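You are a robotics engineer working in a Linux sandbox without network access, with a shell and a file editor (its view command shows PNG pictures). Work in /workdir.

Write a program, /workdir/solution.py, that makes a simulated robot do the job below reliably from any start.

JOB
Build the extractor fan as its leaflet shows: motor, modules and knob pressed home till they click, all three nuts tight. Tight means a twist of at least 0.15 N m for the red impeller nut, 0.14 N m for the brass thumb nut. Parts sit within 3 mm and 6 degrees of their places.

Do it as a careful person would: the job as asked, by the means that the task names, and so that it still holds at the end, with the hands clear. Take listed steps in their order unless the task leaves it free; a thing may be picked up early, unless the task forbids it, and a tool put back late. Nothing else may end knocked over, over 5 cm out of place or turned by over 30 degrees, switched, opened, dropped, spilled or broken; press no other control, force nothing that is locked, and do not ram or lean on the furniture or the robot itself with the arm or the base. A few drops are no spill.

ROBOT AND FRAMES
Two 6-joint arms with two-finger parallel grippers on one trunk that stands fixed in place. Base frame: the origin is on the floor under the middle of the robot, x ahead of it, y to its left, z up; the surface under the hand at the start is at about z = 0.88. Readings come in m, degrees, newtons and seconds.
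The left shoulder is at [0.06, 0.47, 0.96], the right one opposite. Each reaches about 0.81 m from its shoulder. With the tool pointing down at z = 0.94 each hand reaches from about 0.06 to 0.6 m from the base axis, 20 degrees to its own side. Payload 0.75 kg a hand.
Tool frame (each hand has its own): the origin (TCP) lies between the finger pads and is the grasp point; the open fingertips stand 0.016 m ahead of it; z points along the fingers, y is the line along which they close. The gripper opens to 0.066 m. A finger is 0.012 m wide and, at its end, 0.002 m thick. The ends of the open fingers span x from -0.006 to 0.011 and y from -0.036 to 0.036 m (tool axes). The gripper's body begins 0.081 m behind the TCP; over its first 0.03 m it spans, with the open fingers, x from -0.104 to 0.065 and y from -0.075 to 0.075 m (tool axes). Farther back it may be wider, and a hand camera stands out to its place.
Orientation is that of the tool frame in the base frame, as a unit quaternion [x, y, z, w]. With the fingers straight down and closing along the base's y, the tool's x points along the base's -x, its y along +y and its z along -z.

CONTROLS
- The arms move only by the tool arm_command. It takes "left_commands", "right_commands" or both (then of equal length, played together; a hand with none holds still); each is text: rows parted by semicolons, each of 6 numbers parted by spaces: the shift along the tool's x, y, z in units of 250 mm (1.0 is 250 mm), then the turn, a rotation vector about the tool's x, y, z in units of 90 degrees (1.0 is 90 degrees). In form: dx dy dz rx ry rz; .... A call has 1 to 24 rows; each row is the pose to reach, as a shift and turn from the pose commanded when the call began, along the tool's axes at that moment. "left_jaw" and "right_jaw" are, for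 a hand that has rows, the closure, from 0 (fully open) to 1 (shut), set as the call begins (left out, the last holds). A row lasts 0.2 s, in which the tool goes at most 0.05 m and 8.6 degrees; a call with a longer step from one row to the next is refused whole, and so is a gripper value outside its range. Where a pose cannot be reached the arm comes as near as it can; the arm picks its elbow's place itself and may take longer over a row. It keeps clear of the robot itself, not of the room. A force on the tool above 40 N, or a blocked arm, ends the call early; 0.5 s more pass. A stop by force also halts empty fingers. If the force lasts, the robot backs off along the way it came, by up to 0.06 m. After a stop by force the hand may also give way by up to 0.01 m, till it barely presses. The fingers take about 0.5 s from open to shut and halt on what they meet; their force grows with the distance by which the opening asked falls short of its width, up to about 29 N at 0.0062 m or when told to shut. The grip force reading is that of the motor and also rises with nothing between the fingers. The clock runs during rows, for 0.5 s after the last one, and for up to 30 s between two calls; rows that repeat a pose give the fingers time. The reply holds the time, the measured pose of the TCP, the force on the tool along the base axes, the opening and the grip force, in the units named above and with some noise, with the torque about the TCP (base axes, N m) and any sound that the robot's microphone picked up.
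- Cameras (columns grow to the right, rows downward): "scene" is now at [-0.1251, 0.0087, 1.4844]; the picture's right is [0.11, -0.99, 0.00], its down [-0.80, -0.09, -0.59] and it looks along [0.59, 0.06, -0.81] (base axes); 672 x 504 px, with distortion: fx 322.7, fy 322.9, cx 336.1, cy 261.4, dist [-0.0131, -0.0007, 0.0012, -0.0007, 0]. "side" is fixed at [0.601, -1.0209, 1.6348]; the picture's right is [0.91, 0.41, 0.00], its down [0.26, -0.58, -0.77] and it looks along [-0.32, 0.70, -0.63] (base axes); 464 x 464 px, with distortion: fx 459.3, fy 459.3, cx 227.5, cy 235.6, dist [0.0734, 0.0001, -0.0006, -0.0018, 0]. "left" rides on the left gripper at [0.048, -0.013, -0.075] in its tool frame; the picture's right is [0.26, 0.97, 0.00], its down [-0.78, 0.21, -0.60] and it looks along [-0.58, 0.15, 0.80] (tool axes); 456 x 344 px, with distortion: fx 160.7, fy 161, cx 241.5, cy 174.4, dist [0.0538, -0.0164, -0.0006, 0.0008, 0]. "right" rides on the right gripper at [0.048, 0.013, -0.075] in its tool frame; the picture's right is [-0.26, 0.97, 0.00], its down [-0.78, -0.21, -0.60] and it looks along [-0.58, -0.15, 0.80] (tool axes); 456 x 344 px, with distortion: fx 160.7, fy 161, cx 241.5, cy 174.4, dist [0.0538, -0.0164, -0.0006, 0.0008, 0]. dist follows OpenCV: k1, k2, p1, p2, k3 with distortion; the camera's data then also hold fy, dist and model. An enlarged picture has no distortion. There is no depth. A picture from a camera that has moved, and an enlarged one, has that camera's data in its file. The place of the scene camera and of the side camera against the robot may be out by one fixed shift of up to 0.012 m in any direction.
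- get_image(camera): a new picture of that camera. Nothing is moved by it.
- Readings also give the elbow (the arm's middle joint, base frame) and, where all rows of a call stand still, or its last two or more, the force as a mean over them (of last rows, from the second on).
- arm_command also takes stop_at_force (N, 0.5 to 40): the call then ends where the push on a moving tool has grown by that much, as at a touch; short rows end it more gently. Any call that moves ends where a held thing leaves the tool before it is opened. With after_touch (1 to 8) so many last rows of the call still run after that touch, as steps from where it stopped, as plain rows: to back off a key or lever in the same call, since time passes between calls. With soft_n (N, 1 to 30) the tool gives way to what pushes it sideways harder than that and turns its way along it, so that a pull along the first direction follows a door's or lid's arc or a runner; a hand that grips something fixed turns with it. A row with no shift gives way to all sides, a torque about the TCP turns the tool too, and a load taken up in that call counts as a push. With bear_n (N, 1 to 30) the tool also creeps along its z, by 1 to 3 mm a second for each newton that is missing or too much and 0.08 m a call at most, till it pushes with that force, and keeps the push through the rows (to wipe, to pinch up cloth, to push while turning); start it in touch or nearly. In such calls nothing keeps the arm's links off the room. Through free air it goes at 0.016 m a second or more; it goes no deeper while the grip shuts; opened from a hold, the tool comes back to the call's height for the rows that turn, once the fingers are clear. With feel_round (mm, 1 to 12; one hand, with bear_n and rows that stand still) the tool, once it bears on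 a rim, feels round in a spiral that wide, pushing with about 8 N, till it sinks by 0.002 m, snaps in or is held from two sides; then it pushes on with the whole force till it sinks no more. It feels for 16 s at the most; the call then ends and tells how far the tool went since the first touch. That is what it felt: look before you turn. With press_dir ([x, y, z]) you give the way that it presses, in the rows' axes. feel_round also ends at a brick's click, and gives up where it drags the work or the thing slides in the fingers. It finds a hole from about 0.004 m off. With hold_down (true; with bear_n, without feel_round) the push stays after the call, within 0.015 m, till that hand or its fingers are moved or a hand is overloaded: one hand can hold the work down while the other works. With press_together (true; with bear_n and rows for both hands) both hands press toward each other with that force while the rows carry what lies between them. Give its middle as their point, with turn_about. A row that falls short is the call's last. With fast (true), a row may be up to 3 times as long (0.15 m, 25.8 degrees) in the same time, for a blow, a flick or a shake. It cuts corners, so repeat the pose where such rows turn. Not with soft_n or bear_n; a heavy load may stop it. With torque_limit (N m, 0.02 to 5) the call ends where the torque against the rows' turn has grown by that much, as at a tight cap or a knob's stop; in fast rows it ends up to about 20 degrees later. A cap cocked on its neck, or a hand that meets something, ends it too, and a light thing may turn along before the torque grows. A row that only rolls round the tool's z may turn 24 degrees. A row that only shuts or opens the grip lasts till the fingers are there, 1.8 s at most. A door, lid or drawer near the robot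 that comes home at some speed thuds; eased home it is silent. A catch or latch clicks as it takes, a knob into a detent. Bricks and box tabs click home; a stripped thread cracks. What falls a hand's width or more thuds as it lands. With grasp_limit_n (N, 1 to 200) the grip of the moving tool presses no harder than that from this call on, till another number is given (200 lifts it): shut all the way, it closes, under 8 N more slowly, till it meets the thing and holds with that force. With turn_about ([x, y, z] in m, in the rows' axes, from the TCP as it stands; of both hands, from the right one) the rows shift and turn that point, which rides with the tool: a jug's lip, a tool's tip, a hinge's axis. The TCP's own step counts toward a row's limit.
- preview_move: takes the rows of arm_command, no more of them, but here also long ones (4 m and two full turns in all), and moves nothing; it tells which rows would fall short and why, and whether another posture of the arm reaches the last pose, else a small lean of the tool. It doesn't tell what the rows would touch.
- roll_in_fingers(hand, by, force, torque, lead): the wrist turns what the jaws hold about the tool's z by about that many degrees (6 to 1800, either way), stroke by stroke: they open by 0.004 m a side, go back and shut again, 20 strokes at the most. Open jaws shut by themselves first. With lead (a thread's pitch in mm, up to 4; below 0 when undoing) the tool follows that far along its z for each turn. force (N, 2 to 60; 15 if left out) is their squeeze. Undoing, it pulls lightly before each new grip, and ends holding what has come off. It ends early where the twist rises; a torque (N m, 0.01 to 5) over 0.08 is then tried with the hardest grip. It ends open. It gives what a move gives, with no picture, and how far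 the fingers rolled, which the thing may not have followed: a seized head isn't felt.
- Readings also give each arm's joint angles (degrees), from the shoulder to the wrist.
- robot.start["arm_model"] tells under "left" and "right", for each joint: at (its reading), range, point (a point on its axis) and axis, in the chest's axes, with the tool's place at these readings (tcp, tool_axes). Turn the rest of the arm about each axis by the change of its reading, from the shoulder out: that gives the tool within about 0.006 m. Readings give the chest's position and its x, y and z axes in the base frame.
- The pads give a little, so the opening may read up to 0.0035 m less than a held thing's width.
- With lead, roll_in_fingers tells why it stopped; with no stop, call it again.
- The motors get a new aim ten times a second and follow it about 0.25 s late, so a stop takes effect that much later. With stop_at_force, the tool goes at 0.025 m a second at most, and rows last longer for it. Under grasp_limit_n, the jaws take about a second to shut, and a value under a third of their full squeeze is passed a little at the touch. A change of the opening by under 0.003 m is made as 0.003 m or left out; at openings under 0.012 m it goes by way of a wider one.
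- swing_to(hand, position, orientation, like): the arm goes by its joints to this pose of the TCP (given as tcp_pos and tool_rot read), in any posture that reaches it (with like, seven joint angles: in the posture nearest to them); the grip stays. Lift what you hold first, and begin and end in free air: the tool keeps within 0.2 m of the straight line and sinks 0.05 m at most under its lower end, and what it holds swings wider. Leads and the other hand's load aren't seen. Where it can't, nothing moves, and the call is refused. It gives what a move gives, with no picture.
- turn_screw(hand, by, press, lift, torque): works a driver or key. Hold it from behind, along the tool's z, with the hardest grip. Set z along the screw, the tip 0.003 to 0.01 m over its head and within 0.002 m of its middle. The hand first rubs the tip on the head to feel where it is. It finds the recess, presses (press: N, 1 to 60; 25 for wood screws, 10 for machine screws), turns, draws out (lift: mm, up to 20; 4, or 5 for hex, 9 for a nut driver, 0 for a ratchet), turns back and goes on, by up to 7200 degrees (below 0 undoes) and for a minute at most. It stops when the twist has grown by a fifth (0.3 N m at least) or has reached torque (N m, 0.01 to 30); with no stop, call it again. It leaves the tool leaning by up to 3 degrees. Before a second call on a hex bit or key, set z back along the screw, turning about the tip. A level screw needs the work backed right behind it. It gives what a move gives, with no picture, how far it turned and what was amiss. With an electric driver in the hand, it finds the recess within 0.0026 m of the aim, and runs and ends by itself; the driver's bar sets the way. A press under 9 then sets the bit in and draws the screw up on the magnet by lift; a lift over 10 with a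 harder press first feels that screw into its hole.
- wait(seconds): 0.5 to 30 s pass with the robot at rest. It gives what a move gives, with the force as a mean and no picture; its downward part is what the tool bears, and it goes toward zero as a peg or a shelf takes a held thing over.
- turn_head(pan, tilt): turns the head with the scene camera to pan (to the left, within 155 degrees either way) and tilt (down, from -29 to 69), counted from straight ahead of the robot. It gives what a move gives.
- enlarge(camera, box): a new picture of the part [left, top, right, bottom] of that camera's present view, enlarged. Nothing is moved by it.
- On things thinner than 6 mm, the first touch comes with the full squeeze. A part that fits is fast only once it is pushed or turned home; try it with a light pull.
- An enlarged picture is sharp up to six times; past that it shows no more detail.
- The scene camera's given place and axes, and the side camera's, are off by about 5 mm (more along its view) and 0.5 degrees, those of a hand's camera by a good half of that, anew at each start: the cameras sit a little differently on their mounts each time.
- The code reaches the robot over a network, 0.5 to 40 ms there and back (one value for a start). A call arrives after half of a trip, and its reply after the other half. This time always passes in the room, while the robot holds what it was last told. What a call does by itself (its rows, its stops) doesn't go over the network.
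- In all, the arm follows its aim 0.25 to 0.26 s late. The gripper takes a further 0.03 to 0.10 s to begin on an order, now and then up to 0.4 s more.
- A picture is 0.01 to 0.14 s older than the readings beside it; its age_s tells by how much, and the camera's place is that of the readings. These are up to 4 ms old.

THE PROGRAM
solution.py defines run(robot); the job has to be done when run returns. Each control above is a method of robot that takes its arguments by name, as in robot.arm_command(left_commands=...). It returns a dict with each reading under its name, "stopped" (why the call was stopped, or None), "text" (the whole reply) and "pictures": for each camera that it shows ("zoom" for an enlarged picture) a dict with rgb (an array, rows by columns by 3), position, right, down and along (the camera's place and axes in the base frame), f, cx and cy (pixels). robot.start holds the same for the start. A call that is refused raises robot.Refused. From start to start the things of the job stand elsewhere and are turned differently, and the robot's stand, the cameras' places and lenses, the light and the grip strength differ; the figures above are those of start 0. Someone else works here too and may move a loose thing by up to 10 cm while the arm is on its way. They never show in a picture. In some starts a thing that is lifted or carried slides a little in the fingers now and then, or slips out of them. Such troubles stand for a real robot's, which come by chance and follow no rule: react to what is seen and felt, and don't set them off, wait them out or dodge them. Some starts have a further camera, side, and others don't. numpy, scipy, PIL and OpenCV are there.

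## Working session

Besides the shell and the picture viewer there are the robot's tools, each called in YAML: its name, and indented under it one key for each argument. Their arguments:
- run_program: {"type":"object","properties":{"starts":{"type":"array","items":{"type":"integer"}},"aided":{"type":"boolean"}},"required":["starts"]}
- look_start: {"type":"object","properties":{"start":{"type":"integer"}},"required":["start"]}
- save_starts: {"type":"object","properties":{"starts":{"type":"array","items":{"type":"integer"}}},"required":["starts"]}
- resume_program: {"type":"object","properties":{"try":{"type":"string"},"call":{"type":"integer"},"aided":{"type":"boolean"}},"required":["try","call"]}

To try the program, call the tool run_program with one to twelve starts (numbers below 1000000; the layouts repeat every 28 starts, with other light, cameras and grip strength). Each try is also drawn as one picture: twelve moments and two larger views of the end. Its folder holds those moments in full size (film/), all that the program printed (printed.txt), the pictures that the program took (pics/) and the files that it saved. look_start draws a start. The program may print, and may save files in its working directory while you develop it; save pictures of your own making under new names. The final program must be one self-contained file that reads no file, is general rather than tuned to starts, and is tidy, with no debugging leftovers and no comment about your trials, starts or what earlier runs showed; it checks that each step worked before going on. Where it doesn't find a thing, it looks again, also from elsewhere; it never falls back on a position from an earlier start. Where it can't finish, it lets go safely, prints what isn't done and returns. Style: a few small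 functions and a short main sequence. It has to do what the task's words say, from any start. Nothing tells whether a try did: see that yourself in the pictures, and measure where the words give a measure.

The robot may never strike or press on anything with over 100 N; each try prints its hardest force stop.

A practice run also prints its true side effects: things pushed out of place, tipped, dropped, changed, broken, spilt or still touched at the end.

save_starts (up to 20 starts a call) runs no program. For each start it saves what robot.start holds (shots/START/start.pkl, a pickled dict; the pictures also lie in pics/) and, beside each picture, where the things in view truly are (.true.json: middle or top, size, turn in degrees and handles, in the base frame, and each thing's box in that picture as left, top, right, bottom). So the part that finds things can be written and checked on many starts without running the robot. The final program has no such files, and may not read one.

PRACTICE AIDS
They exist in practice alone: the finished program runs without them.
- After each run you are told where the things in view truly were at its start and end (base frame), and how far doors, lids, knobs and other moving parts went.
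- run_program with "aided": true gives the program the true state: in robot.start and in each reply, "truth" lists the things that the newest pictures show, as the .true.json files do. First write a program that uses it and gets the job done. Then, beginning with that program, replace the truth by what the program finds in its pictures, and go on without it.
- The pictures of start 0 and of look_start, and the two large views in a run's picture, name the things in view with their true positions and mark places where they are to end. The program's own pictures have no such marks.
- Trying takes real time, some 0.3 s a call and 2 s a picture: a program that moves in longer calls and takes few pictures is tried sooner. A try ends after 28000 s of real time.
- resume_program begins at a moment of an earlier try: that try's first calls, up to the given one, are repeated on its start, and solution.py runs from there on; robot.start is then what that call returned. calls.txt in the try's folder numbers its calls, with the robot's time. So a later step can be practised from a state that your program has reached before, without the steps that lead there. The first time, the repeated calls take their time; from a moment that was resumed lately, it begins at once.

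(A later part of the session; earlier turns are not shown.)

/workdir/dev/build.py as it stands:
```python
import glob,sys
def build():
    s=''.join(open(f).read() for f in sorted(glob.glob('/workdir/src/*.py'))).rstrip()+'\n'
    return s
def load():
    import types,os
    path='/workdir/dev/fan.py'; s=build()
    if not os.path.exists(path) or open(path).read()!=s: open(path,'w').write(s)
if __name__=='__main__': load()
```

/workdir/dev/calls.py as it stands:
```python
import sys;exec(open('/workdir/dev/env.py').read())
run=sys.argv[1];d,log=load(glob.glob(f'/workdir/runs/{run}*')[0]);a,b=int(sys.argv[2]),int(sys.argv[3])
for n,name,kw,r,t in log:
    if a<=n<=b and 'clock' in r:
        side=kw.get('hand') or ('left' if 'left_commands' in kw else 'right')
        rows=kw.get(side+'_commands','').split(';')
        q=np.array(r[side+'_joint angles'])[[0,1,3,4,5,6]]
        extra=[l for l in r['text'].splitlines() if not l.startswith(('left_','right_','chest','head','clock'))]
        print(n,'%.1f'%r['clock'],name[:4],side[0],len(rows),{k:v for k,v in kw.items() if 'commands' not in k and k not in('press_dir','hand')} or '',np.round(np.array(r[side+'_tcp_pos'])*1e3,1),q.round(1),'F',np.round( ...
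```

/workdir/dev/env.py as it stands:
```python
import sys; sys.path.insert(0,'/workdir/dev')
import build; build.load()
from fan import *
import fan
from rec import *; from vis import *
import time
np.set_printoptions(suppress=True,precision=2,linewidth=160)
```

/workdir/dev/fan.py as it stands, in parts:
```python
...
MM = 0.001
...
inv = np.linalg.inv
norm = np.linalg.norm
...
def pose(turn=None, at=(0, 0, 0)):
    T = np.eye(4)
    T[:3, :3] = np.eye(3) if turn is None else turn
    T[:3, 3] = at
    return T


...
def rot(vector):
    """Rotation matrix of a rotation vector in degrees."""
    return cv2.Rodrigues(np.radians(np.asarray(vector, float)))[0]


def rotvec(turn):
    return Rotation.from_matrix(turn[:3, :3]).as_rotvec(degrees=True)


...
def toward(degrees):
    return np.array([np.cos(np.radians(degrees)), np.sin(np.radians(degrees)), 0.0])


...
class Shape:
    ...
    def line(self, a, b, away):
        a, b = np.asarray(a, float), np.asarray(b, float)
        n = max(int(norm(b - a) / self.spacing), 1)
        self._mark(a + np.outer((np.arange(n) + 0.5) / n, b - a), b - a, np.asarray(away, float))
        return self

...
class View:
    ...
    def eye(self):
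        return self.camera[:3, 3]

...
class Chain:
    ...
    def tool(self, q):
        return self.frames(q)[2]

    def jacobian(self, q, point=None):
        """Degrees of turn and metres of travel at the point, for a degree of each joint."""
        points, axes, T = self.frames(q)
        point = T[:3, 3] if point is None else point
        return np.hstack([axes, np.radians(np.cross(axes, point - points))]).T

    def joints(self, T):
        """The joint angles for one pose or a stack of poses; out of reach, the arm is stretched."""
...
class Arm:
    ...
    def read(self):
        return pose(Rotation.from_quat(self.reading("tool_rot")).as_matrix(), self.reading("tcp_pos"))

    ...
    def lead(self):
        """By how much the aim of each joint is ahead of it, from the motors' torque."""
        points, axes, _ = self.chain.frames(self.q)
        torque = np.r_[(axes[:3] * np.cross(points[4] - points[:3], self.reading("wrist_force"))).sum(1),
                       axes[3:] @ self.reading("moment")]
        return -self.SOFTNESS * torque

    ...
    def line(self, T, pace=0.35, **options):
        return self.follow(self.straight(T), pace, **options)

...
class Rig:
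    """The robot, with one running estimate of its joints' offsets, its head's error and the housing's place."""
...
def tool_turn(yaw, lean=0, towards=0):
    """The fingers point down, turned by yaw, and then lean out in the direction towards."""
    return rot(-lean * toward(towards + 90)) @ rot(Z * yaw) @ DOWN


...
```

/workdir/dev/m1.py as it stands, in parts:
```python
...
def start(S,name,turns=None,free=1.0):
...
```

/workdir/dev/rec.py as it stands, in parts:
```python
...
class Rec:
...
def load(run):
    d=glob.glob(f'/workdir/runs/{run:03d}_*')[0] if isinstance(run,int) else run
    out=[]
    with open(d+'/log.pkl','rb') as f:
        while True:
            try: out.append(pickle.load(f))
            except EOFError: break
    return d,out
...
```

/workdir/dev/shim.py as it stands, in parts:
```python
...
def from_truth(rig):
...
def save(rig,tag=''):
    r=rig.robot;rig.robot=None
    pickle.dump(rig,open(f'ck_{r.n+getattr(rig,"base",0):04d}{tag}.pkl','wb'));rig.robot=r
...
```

```bash
cd /workdir && sed -i "s/extra=\[l for l in r\['text'\].splitlines() if not l.startswith(('left_','right_','chest','head','clock'))\]/extra=[l for l in r['text'].splitlines() if not l.startswith(('left_','right_','chest','head','clock','left joints','right joints','stops so far'))]/" dev/calls.py && python3 dev/calls.py 010 28 50; python3 dev/calls.py 010 88 101
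```

```text
28 49.3 arm_ r 22 {'right_jaw': 0.7075757575757575} [ 336.5 -127.8  966.1] [ 52.1  18.1  83.6  -2.3  79.4 -10.6] F [1. 1. 6.] M [-0.35  0.24 -0.02] g19.1 
30 50.6 arm_ r 3  [ 338. -125.  953.] [ 51.7  18.3  85.9  -1.4  75.5 -10.7] F [1. 2. 6.] M [-0.4   0.24  0.  ] g19.1 
32 51.8 arm_ r 3  [ 336.8 -124.9  938.7] [ 51.6  18.7  88.1  -0.8  72.6 -10.9] F [2. 2. 5.] M [-0.39  0.21  0.03] g19.1 
33 53.5 arm_ r 5 {'grasp_limit_n': 200, 'right_jaw': 1.0} [ 336.5 -124.7  938.3] [ 51.6  18.8  88.1  -0.6  72.6 -11. ] F [-3. -2.  5.] M [-0.22  0.04  0.01] g2.2 
34 54.6 arm_ r 3  [ 336.9 -124.8  948.3] [ 51.6  18.7  86.1  -0.6  75.3 -11. ] F [ 0.  2. -9.] M [ 0.34 -0.22 -0.02] g2.2 
35 55.5 arm_ r 2  [ 336.4 -125.3  961.2] [ 51.5  18.6  83.9  -0.6  78.5 -11. ] F [ 0.  1. -9.] M [ 0.39 -0.25 -0.01] g2.2 
37 59.8 arm_ r 18  [303.8   4.8 965.5] [ 63.3  40.3  46.8  -1.2  94.4 -89.3] F [13. 25.  5.] M [-0.44  0.13 -0.02] g2.2 
40 61.0 arm_ r 2  [303.1   7.6 957.2] [ 63.3  40.3  48.5  -0.7  92.2 -89.6] F [10. 22.  2.] M [-0.46  0.15  0.  ] g2.2 
43 62.1 arm_ r 2  [302.8   7.9 950.6] [ 63.3  40.2  49.9  -0.6  90.8 -89.6] F [13. 27.  4.] M [-0.44  0.11 -0.02] g2.2 
44 63.0 arm_ r 2  [303.7   9.7 955.6] [ 63.2  39.8  49.6  -0.3  90.5 -89.5] F [ 2.  6. -6.] M [-0.28  0.22  0.06] g2.2 
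45 64.2 arm_ r 3  [302.5   5.8 952.2] [ 63.2  39.8  50.4  -0.5  90.9 -89.7] F [12. 23.  1.] M [0.15 0.01 0.02] g2.2 
46 65.1 arm_ r 2  [304.    8.9 957. ] [ 63.2  39.8  49.4  -0.5  90.8 -89.7] F [-2. -6. -6.] M [0.1  0.02 0.03] g2.2 
47 66.0 arm_ r 2  [303.    6.9 952.3] [ 63.2  39.7  50.5  -0.6  90.4 -89.7] F [14. 26.  4.] M [-0.39  0.3  -0.01] g2.2 
48 67.9 arm_ r 7  [303.7   7.9 943.3] [ 63.3  39.5  52.5  -0.8  88.  -89.3] F [11. 23.  5.] M [-0.41  0.24 -0.03] g2.2 
49 70.4 arm_ r 10 {'bear_n': 8} [303.9   8.  943.1] [ 63.3  38.3  54.7  -0.8  85.7 -89.3] F [ 7. 16. 12.] M [-0.67  0.29 -0.02] g2.3 
88 122.3 arm_ l 9  [332.4  44.4 937.8] [ 58.   33.1  64.8  -1.5  83.6 -18.5] F [ 3. -2.  4.] M [0.08 0.   0.01] g42.6 
91 123.7 arm_ l 3  [333.8  43.5 925.6] [ 58.1  33.1  67.2  -2.   80.4 -18.6] F [ 13. -20.   0.] M [0.2  0.21 0.05] g42.6 
94 124.9 arm_ l 2  [332.9  43.2 924.2] [ 58.2  32.9  67.8  -2.   79.7 -18.4] F [ 16. -22.   2.] M [ 0.26  0.2  -0.05] g42.6 
95 125.8 arm_ l 2  [331.2  40.3 928.4] [ 58.5  32.9  67.   -1.9  80.3 -18.2] F [-12.  20.  -6.] M [-0.18 -0.22 -0.07] g42.6 
96 127.0 arm_ l 3  [330.7  41.5 924.8] [ 58.3  33.2  67.2  -1.4  80.2 -18.7] F [ 10. -18.  17.] M [0.5  0.4  0.02] g42.6 
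97 128.3 arm_ l 4  [333.   41.9 927. ] [ 58.1  32.9  67.2  -1.6  80.1 -18.8] F [  1.  -1. -10.] M [-0.29 -0.17  0.03] g42.6 
98 132.0 arm_ l 16  [333.8  43.5 919.1] [ 58.   32.7  69.2  -1.9  77.8 -18.5] F [ 0.  1. 12.] M [0.1  0.11 0.01] g42.6 
99 134.6 arm_ l 10 {'bear_n': 25} [334.1  42.6 917.6] [ 58.   32.1  70.4  -1.9  76.1 -18.5] F [ 4. -6. 30.] M [0.54 0.56 0.02] g42.6 ['heard: snap']
101 135.9 arm_ l 3 {'left_jaw': 0.2272727272727274} [334.7  42.8 914.3] [ 57.9  32.2  70.9  -1.8  75.3 -18.7] F [ 6. -9. 25.] M [ 0.49  0.81 -0.1 ] g50.7 
```

```bash
cd /workdir && cat > dev/noise.py <<'E'
import sys;exec(open('/workdir/dev/env.py').read())
from shim import *
for run in sys.argv[1:]:
  d,log=load(glob.glob(f'/workdir/runs/{run}*')[0])
  class R: pass
  st=pickle.load(open('/workdir/shots/0/start.pkl','rb'))
  rb=R();rb.start=st;rig=Rig(rb)
  prev={};rows=[]
  for n,name,kw,r,t in log:
    if 'clock' not in r or name not in('start','arm_command','wait'): continue
    rig.reply=r
    for a in rig.arms:
        aim=a.q+a.lead()
        if a.side in prev and not r.get('stopped') and 'bear_n' not in kw and 'out of reach' not in r['text']:
            c=kw.get(a.side+'_commands');v=np.array(c.split(';')[-1].split(),float) if c else np.zeros(6)
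            D=pose(rot(v[3:]*90),v[:3]*.25);P=a.chain.tool(prev[a.side][0])@D
            E=inv(P)@a.chain.tool(aim)
            rows.append((n,c is not None,norm(v[:3])*250,*(aim-a.chain.joints(P)),*(E[:3,3]*1e3),*rotvec(E),*(a.q-prev[a.side][1])))
        prev[a.side]=aim,a.q
  rows=np.array(rows)
  for nm,m in (('idle arm',rows[:,1]==0),('zero rows',(rows[:,1]==1)&(rows[:,2]<.01)),('<12mm',(rows[:,2]>.01)&(rows[:,2]<12)),('<40',(rows[:,2]>12)&(rows[:,2]<40)),('big',rows[:,2]>40)):
    print(nm,m.sum(),'joint',rows[m,3:9].std(0),'mm',rows[m,9:12].std(0),'deg',rows[m,12:15].std(0),'moved',rows[m,15:].std(0))
E
python3 dev/noise.py 010
```

```text
idle arm 66 joint [0.03 0.1  0.11 0.03 0.08 0.1 ] mm [0.28 0.07 0.56] deg [0.02 0.15 0.1 ] moved [0.02 0.01 0.03 0.01 0.03 0.03]
zero rows 7 joint [0.19 0.87 0.75 0.17 0.45 0.25] mm [4.47 4.45 8.94] deg [1.3  0.95 0.45] moved [0.03 0.06 0.17 0.14 0.37 0.14]
<12mm 16 joint [0.13 0.33 0.42 0.2  0.4  0.37] mm [1.4  1.34 3.1 ] deg [0.38 0.28 0.37] moved [0.2  0.45 1.3  0.39 1.47 0.28]
<40 18 joint [0.12 0.54 0.61 0.22 0.26 0.26] mm [2.71 2.1  6.61] deg [0.56 0.83 0.28] moved [ 3.08  1.58  3.54  6.18  4.03 16.57]
big 25 joint [2.04 0.71 0.7  1.09 0.38 1.62] mm [2.76 2.54 5.7 ] deg [0.82 0.86 0.33] moved [50.15 38.48 33.63 17.6  27.95 43.2 ]
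```

```bash
cd /workdir && cp solution.py dev/exp_first.py && cat > solution.py <<'E'
exec(open('/workdir/dev/env.py').read())
import shim
from shim import *
def run(robot):
    robot=Rec(robot);rig=Rig(robot);from_truth(rig)
    rnd=np.random.default_rng(1)
    a=rig.arms[1]
    for r in (0.40,0.53):
        T=pose(tool_turn(40),a.chain.shoulder+toward(45)*r+Z*0.07)
        a.line(T,0.8)
        robot.wait(seconds=0.5)
        cur=np.eye(4)
        for k in range(44):
            if k<8: goal=cur
            else: goal=pose(rot(rnd.normal(size=3)*0.5),rnd.normal(size=3)*(2 if k<26 else 5)*MM)
            D=inv(cur)@goal;cur=goal
            row=" ".join(f"{v:.6f}" for v in [*(D[:3, 3] / 0.25), *(rotvec(D) / 90)])
            robot.arm_command(right_commands=';'.join([row]*(1,1,2,4)[k%4]))
            rig.reply=robot.wait(seconds=0.5)
E
```

```text
(no output)
```

run_program:
  starts: [0]
  aided: true

```text
start 0: the program ran to its end; ended at 176 s after 180 calls; force stops 0; side effects: none; picture: runs/011_start0/film.png
truly, at the start (base frame, m): fan housing middle [0.332, 0.02, 0.934], turned -90.0 degrees; grey duct ring middle [0.377, -0.155, 0.913], turned -90.0 degrees; black impeller middle [0.384, -0.284, 0.903], turned -90.0 degrees; fan cover middle [0.388, 0.356, 0.922], turned -144.0 degrees; fan motor middle [0.27, -0.125, 0.92], turned -90.0 degrees; red impeller nut middle [0.227, -0.271, 0.897], turned 6.0 degrees; blue timer module middle [0.387, 0.155, 0.931], turned -90.0 degrees; green humidity module middle [0.223, 0.236, 0.898], turned 152.0 degrees; yellow capacitor middle [0.425, 0.004, 0.899], turned 10.0 degrees; brass thumb nut middle [0.268, -0.197, 0.895], turned -107.0 degrees; brass thumb nut middle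 [0.224, -0.036, 0.895], turned 62.0 degrees; blue timer knob middle [0.303, -0.245, 0.896], turned -35.0 degrees; fan parts board middle [0.332, 0.01, 0.884], turned -90.0 degrees; tooth mug middle [0.494, 0.165, 0.928], turned 0.0 degrees; toothbrush middle [0.471, -0.035, 0.888], turned -92.0 degrees; toothbrush middle [0.504, -0.025, 0.888], turned -88.0 degrees
truly, at the end (base frame, m): fan housing middle [0.332, 0.02, 0.934], turned -90.0 degrees; grey duct ring middle [0.377, -0.155, 0.913], turned -90.0 degrees; black impeller middle [0.384, -0.284, 0.903], turned -90.0 degrees; fan cover middle [0.388, 0.356, 0.922], turned -144.0 degrees; fan motor middle [0.27, -0.125, 0.92], turned -90.0 degrees; red impeller nut middle [0.227, -0.271, 0.897], turned 6.0 degrees; blue timer module middle [0.387, 0.155, 0.931], turned -90.0 degrees; green humidity module middle [0.223, 0.236, 0.898], turned 152.0 degrees; yellow capacitor middle [0.425, 0.004, 0.899], turned 10.0 degrees; brass thumb nut middle [0.268, -0.197, 0.895], turned -107.0 degrees; brass thumb nut middle [0.224, -0.036, 0.895], turned 62.0 degrees; blue timer knob middle [0.303, -0.245, 0.896], turned -35.0 degrees; toothbrush middle [0.471, -0.035, 0.888], turned -92.0 degrees; ultraviolet steriliser start button middle [0.553, -0.12, 0.912], slid to -0.0 (shut 0.0, open 0.003); toothbrush middle [0.504, -0.025, 0.888], turned -88.0 degrees; dental retainer middle [0.489, -0.2, 0.885], turned 0.0 degrees
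truly, parts that move: ultraviolet steriliser start button slides from 0 (shut) to 3 (open) mm: -0 at the start, -0 to -0 on the way, -0 at the end
```

```bash
cd /workdir && cat > dev/noise2.py <<'E'
import sys;exec(open('/workdir/dev/env.py').read())
from shim import *
d,log=load(11)
class R: pass
st=pickle.load(open('/workdir/shots/0/start.pkl','rb'))
rb=R();rb.start=st;rig=Rig(rb);a=rig.arms[1]
out=[];last=None
for n,name,kw,r,t in log:
    rig.reply=r
    if name=='arm_command':
        v=np.array(kw['right_commands'].split(';')[-1].split(),float);D=pose(rot(v[3:]*90),v[:3]*.25);q1,l1=a.q,a.lead();nr=len(kw['right_commands'].split(';'))
    if name=='wait':
        q,l=a.q,a.lead()
        if last is not None and norm(D[:3,3])<.04:
            P=a.chain.tool(last[0]+last[1])@D;cmd=a.chain.joints(P)-last[0]-last[1]
            out.append(np.r_[nr,cmd,q-last[0],l,l-last[1],l1-l,q1-q])
        last=q,l
o=np.array(out);np.save('/tmp/o.npy',o)
cmd,mv,l,dl,l1,q1=(o[:,1+6*k:7+6*k] for k in range(6))
res=mv+dl-cmd
for nm,s in(('zero',slice(0,8)),('small',slice(8,26)),('mid',slice(26,44)),('zero',slice(44,52)),('small',slice(52,70)),('mid',slice(70,88))):
    print(nm,'cmd',cmd[s].std(0),'res',res[s].std(0),'l1-l',l1[s].std(0),'q1-q',q1[s].std(0))
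for j in range(6):
    A=np.c_[cmd[:,j],mv[:,j]];c=np.linalg.lstsq(A,dl[:,j],rcond=None)[0];r=dl[:,j]-A@c
    print(j,c,r.std().round(3),'ac',np.corrcoef(r[1:],r[:-1])[0,1].round(2))
for j in (1,2,4):
    print('joint',j);print(np.c_[cmd[:,j],mv[:,j],l[:,j],res[:,j]][44:66].T)
E
python3 dev/noise2.py
```

```text
zero cmd [0. 0. 0. 0. 0. 0.] res [0.08 0.08 0.08 0.01 0.02 0.1 ] l1-l [0.08 0.05 0.05 0.02 0.02 0.04] q1-q [0. 0. 0. 0. 0. 0.]
small cmd [0.62 0.58 0.9  0.74 0.79 0.75] res [0.19 0.43 0.43 0.16 0.34 0.25] l1-l [0.08 0.13 0.09 0.01 0.03 0.08] q1-q [0.03 0.03 0.03 0.05 0.04 0.04]
mid cmd [1.31 1.76 2.19 0.75 1.28 1.44] res [0.14 0.31 0.44 0.14 0.32 0.28] l1-l [0.1  0.13 0.17 0.02 0.19 0.11] q1-q [0.07 0.06 0.09 0.1  0.08 0.07]
zero cmd [0. 0. 0. 0. 0. 0.] res [0.14 0.16 0.07 0.02 0.02 0.11] l1-l [0.11 0.13 0.06 0.01 0.02 0.07] q1-q [0. 0. 0. 0. 0. 0.]
small cmd [0.41 1.35 2.61 0.63 1.4  0.74] res [0.17 0.51 1.01 0.22 0.83 0.2 ] l1-l [0.12 0.12 0.08 0.02 0.09 0.08] q1-q [0.04 0.09 0.15 0.06 0.09 0.04]
mid cmd [0.68 4.3  7.98 0.65 4.17 1.28] res [0.14 0.72 1.16 0.21 0.68 0.28] l1-l [0.1  0.21 0.09 0.02 0.04 0.06] q1-q [0.03 0.19 0.33 0.05 0.21 0.07]
0 [ 0.48 -0.42] 0.114 ac -0.5
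1 [ 0.63 -0.52] 0.304 ac -0.51
2 [ 0.35 -0.33] 0.569 ac -0.62
3 [ 0.24 -0.15] 0.053 ac -0.39
4 [ 0.38 -0.24] 0.354 ac -0.5
5 [ 0.23 -0.16] 0.148 ac -0.54
joint 1
[[-0.    0.    0.   -0.   -0.   -0.    0.   -0.   -0.49  0.63 -0.68  0.33  2.3  -1.84 -0.35 -0.37 -0.13 -1.69  2.06  0.54 -1.62  1.25]
 [ 0.    0.    0.    0.    0.    0.    0.    0.    0.06  1.   -0.2  -0.03  1.33  0.08 -0.19 -0.2  -0.35 -1.82 -0.02  0.88  0.21 -0.17]
 [ 0.65  0.48  0.72  0.61  0.63  0.48  0.67  0.48  0.49  0.52 -0.45  0.34  0.57 -0.64 -1.28 -0.97 -1.27 -1.09  0.37  0.58 -0.6   0.09]
 [ 0.09 -0.17  0.24 -0.11  0.02 -0.14  0.18 -0.19  0.55  0.41 -0.49  0.43 -0.74  0.71 -0.48  0.49 -0.52  0.05 -0.61  0.55  0.65 -0.72]]
joint 2
[[-0.   -0.   -0.   -0.    0.    0.   -0.   -0.    1.2  -1.26  0.25 -0.25 -4.08  3.62  0.7   0.25  0.29  3.15 -3.63 -1.09  3.54 -2.71]
 [ 0.    0.    0.    0.    0.    0.    0.    0.   -0.08 -1.63  1.1  -0.72 -2.85  2.77  1.58 -0.41  0.94  3.27 -3.   -2.24  3.02 -2.08]
 [-0.25 -0.32 -0.22 -0.26 -0.25 -0.31 -0.23 -0.32 -0.01 -0.28  0.01 -0.29  0.21  0.17  0.05 -0.39  0.05  0.03 -0.29 -0.24  0.28 -0.18]
 [ 0.05 -0.07  0.1  -0.04  0.01 -0.06  0.08 -0.09 -0.97 -0.64  1.14 -0.78  1.74 -0.9   0.76 -1.09  1.08  0.11  0.3  -1.1  -0.01  0.18]]
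joint 4
[[ 0.    0.   -0.    0.   -0.   -0.    0.    0.   -0.83  0.67  0.09  0.49  1.55 -1.46 -0.96  0.39 -0.74 -0.64  1.45  0.76 -2.33  1.78]
 [ 0.    0.    0.    0.    0.    0.    0.    0.    0.03  0.89 -0.43  0.84  0.95 -0.99 -1.62  0.87 -1.1  -0.88  1.21  1.46 -1.92  1.22]
 [ 0.38  0.38  0.34  0.34  0.38  0.39  0.38  0.35 -0.03  0.37 -0.13  0.34 -0.26 -0.41 -0.4   0.19 -0.4  -0.13  0.4   0.32 -0.38  0.17]
 [ 0.01  0.   -0.04 -0.01  0.04  0.01 -0.01 -0.03  0.48  0.61 -1.01  0.82 -1.2   0.32 -0.65  1.06 -0.95  0.04  0.29  0.63 -0.29 -0.01]]
```

```bash
cd /workdir && cat > dev/noise3.py <<'E'
import sys;exec(open('/workdir/dev/env.py').read())
from shim import *
d,log=load(11)
class R: pass
st=pickle.load(open('/workdir/shots/0/start.pkl','rb'))
rb=R();rb.start=st;rig=Rig(rb);a=rig.arms[1]
C=a.read;rows=[]
for n,name,kw,r,t in log:
    rig.reply=r
    if name=='arm_command':
        v=np.array(kw['right_commands'].split(';')[-1].split(),float);D=pose(rot(v[3:]*90),v[:3]*.25);C=C@D
    if name=='wait':
        A=a.chain.tool(a.q+a.lead())
        rows.append(np.r_[a.chain.joints(C),a.q,a.lead(),(A-C)[:3,3]*1e3,rotvec(A@inv(C)),(a.T-C)[:3,3]*1e3,rotvec(a.T@inv(C))])
o=np.array(rows);np.save('/tmp/o.npy',o)
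c,q,l,ac,tc=(o[:,6*k:6*k+6] for k in range(5))
np.set_printoptions(precision=1,linewidth=200)
for s in (slice(8,30),slice(53,75)):
    print('aim-cmd');print(ac[s].T);print('tool-cmd');print(tc[s].T)
for s in (slice(9,45),slice(54,90)): print(ac[s].std(0),tc[s].std(0),(q+l-c)[s].std(0).round(2),(q-c)[s].std(0))
E
python3 dev/noise3.py
```

```text
aim-cmd
[[ 0.2  0.6 -0.5 -0.2 -0.3 -0.1  0.5  0.9  1.2  0.6 -0.6 -0.3  1.  -0.5 -0.3  0.9  0.5 -0.3 -0.2 -0.7 -1.4 -0.3]
 [-1.6 -0.5 -0.2 -0.2 -0.2 -0.3 -0.2  0.2 -0.3 -0.9  0.6  0.1 -1.1  0.2 -0.2 -1.9 -0.1 -0.9 -0.6 -0.5  0.1  0.8]
 [-3.4  2.6 -3.8 -2.6 -2.4 -3.8 -1.3 -0.2  2.2  4.9 -3.7  2.6  2.9  0.6 -3.1 -0.7  4.8 -1.7  2.7 -1.7 -0.8 -1.6]
 [-0.1  0.5 -0.1 -0.2 -0.1 -0.2  0.2  0.2  0.4  0.9 -0.1  0.6  0.6  0.5  0.2  0.5  0.6  0.3  0.6  0.1  0.1  0.3]
 [ 0.3 -0.1  0.6  0.6  0.2  0.8  0.3 -0.1  0.  -0.4  0.6  0.1  0.2  0.1  0.6  0.3 -0.1  0.2 -0.1  0.5  0.1  0.2]
 [-0.1  0.1 -0.1  0.1 -0.1 -0.2 -0.1  0.1 -0.1  0.1  0.   0.4 -0.2  0.3  0.2 -0.2  0.1 -0.2  0.   0.1 -0.2  0.1]]
tool-cmd
[[ 0.3  0.3  0.6  0.9  1.4  1.2  2.6 -0.9  0.9 -0.4 -0.  -0.5  2.1  0.7  0.1  1.  -0.3 -0.  -1.4  0.7 -0.5  0.1]
 [ 0.9 -1.6  1.3  1.8  0.6  1.4  0.5 -0.6 -1.3 -2.3  1.6 -1.  -0.7  1.3  1.4 -0.8 -1.6  0.6 -0.6 -0.4  1.6 -0. ]
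 [-6.  -3.7 -4.7 -6.4 -5.2 -6.1 -6.1 -8.3 -5.6  0.2 -1.5  0.9  1.3 -1.1 -1.   2.1 -0.9 -1.2 -4.3  0.3 -3.8 -8. ]
 [-0.5  0.1 -0.4 -0.6 -0.4 -0.6 -0.4 -0.8 -0.3  0.6  0.   0.5  0.6  0.3  0.3  0.6  0.1  0.1 -0.1  0.2 -0.4 -0.6]
 [ 0.8  0.4  0.7  1.   0.7  1.1  0.9  0.8  0.6  0.   0.6  0.1  0.1  0.1  0.6  0.2  0.4  0.3  0.4  0.5  0.4  1.1]
 [-0.   0.1  0.   0.2 -0.2 -0.1 -0.2  0.1 -0.1  0.1  0.1  0.2 -0.1  0.3  0.4 -0.1  0.1 -0.2  0.3 -0.2  0.2 -0.1]]
aim-cmd
[[ 1.2  0.6  0.8  0.9  0.4  0.3  1.8  1.7  1.   2.3 -0.3 -0.2  1.2  1.8  1.  -1.2  1.8 -0.1 -0.3  0.6 -0.9  0.1]
 [-0.9  1.1  0.4  1.2  0.6  0.7  1.3  1.7  1.2  0.5  2.6 -0.8 -1.1  0.6 -0.1  1.2  0.2  1.3  0.3  2.   0.2  2.6]
 [ 1.4  1.2  0.7 -0.5 -0.6 -2.3 -4.4 -3.8 -2.8 -3.4 -4.4 -0.2  0.2 -5.7  0.1  0.3 -6.1 -2.7  0.1 -3.1 -1.5 -3.2]
 [ 0.4  0.2  0.   0.1  0.  -0.  -0.2  0.2 -0.   0.   0.1  0.2 -0.1 -0.2  0.3 -0.   0.  -0.1 -0.2  0.3  0.1  0.1]
 [ 0.2  0.2  0.5  0.1  0.7  0.3  0.4  0.2  0.6  0.1  0.5  0.6  0.3  0.7  0.4  0.6  0.4  0.4  0.6  0.5  0.6  0.4]
 [-0.3 -0.3 -0.1  0.3  0.1 -0.1  0.2  0.1 -0.2 -0.2  0.3 -0.  -0.1  0.1  0.   0.1 -0.2 -0.2 -0.1 -0.2  0.   0.2]]
tool-cmd
[[  1.    0.8  -0.3   1.5   0.9  -0.2   0.5   1.4   0.4   2.    0.8   0.6  -0.4   0.5   1.2  -1.2   1.7  -0.6  -0.4   0.9   0.5   0.1]
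 [ -0.7  -0.    1.7   0.8   0.4  -0.3   2.1   1.8   2.9   0.7   2.5  -1.    0.4   1.7  -0.2   1.4   0.5   1.5   1.1   1.7  -0.4   2.5]
 [  4.3   5.7   4.1  -4.6   1.1   4.1  -9.5 -15.5 -13.8 -14.9 -14.3   1.7   4.3  -9.9   0.1   4.6 -15.1 -10.2   4.3 -15.6   3.7 -14.8]
 [  0.8   0.6   0.4  -0.3   0.4   0.4  -0.8  -0.9  -0.8  -1.1  -0.8   0.6   0.3  -0.8   0.4   0.4  -0.8  -0.8   0.3  -0.8   0.7  -1.1]
 [ -0.1  -0.1   0.1   0.4   0.5   0.    1.    1.5   1.5   1.3   1.3   0.3  -0.2   1.2   0.4   0.    1.3   1.   -0.    1.8  -0.    1.5]
 [ -0.1  -0.3  -0.1   0.1   0.    0.    0.1   0.2  -0.   -0.1   0.   -0.    0.2   0.2   0.2   0.2   0.   -0.3  -0.1  -0.2   0.   -0. ]]
[0.7 0.6 2.7 0.3 0.3 0.1] [1.3 1.4 3.9 0.5 0.4 0.2] [0.1 0.3 0.3 0.1 0.2 0.2] [0.2 0.7 0.4 0.1 0.3 0.2]
[1.  0.9 2.2 0.2 0.2 0.2] [0.9 1.1 8.6 0.7 0.7 0.1] [0.1 0.3 0.7 0.1 0.5 0.2] [0.1 0.9 0.6 0.2 0.4 0.2]
```

```bash
cd /workdir && cat >> dev/noise3.py <<'E'
print('---')
from scipy.optimize import least_squares
S=np.r_[np.arange(9,45),np.arange(54,90)];grp=(S>50)*1
Js=np.array([a.chain.jacobian(q[i]) for i in S])*np.repeat([1,1e3],3)[:,None]
np.set_printoptions(precision=2)
def res(p):
    e=(q+l*p[:6]-c)[S]-p[6:18].reshape(2,6)[grp]
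    return np.einsum('nij,nj->ni',Js,e)
f=least_squares(lambda p:(res(p)/np.repeat([.2,1],3)).ravel(),np.r_[np.ones(6),np.zeros(12)])
print(f.x[:6]*a.SOFTNESS,f.x[6:]);r=res(f.x);print(r[grp==0].std(0),r[grp==1].std(0));print([np.corrcoef(r[1:,k],r[:-1,k])[0,1].round(2) for k in range(6)])
nr=np.array([(1,1,2,4)[(i-1)%45%4] for i in S])
for k in (1,2,4): print(k,r[nr==k].std(0))
print(np.corrcoef(r.T))
E
python3 dev/noise3.py | sed -n '/---/,$p'
```

```text
---
[0.23 0.39 0.1  0.67 0.35 1.31] [-0.21 -0.15  0.12  0.35 -0.05 -0.24 -0.1   0.68 -0.86  0.36  0.47 -0.02]
[0.22 0.2  0.14 0.77 0.74 1.23] [0.16 0.15 0.15 0.65 0.7  1.34]
[np.float64(0.07), np.float64(-0.34), np.float64(-0.13), np.float64(-0.11), np.float64(-0.08), np.float64(-0.03)]
1 [0.17 0.18 0.15 0.65 0.8  1.3 ]
2 [0.22 0.19 0.16 0.8  0.65 1.3 ]
4 [0.16 0.16 0.11 0.67 0.54 1.09]
[[ 1.   -0.45 -0.    0.2  -0.2   0.68]
 [-0.45  1.   -0.08 -0.11  0.14 -0.56]
 [-0.   -0.08  1.   -0.2   0.02  0.02]
 [ 0.2  -0.11 -0.2   1.   -0.25  0.18]
 [-0.2   0.14  0.02 -0.25  1.   -0.25]
 [ 0.68 -0.56  0.02  0.18 -0.25  1.  ]]
```

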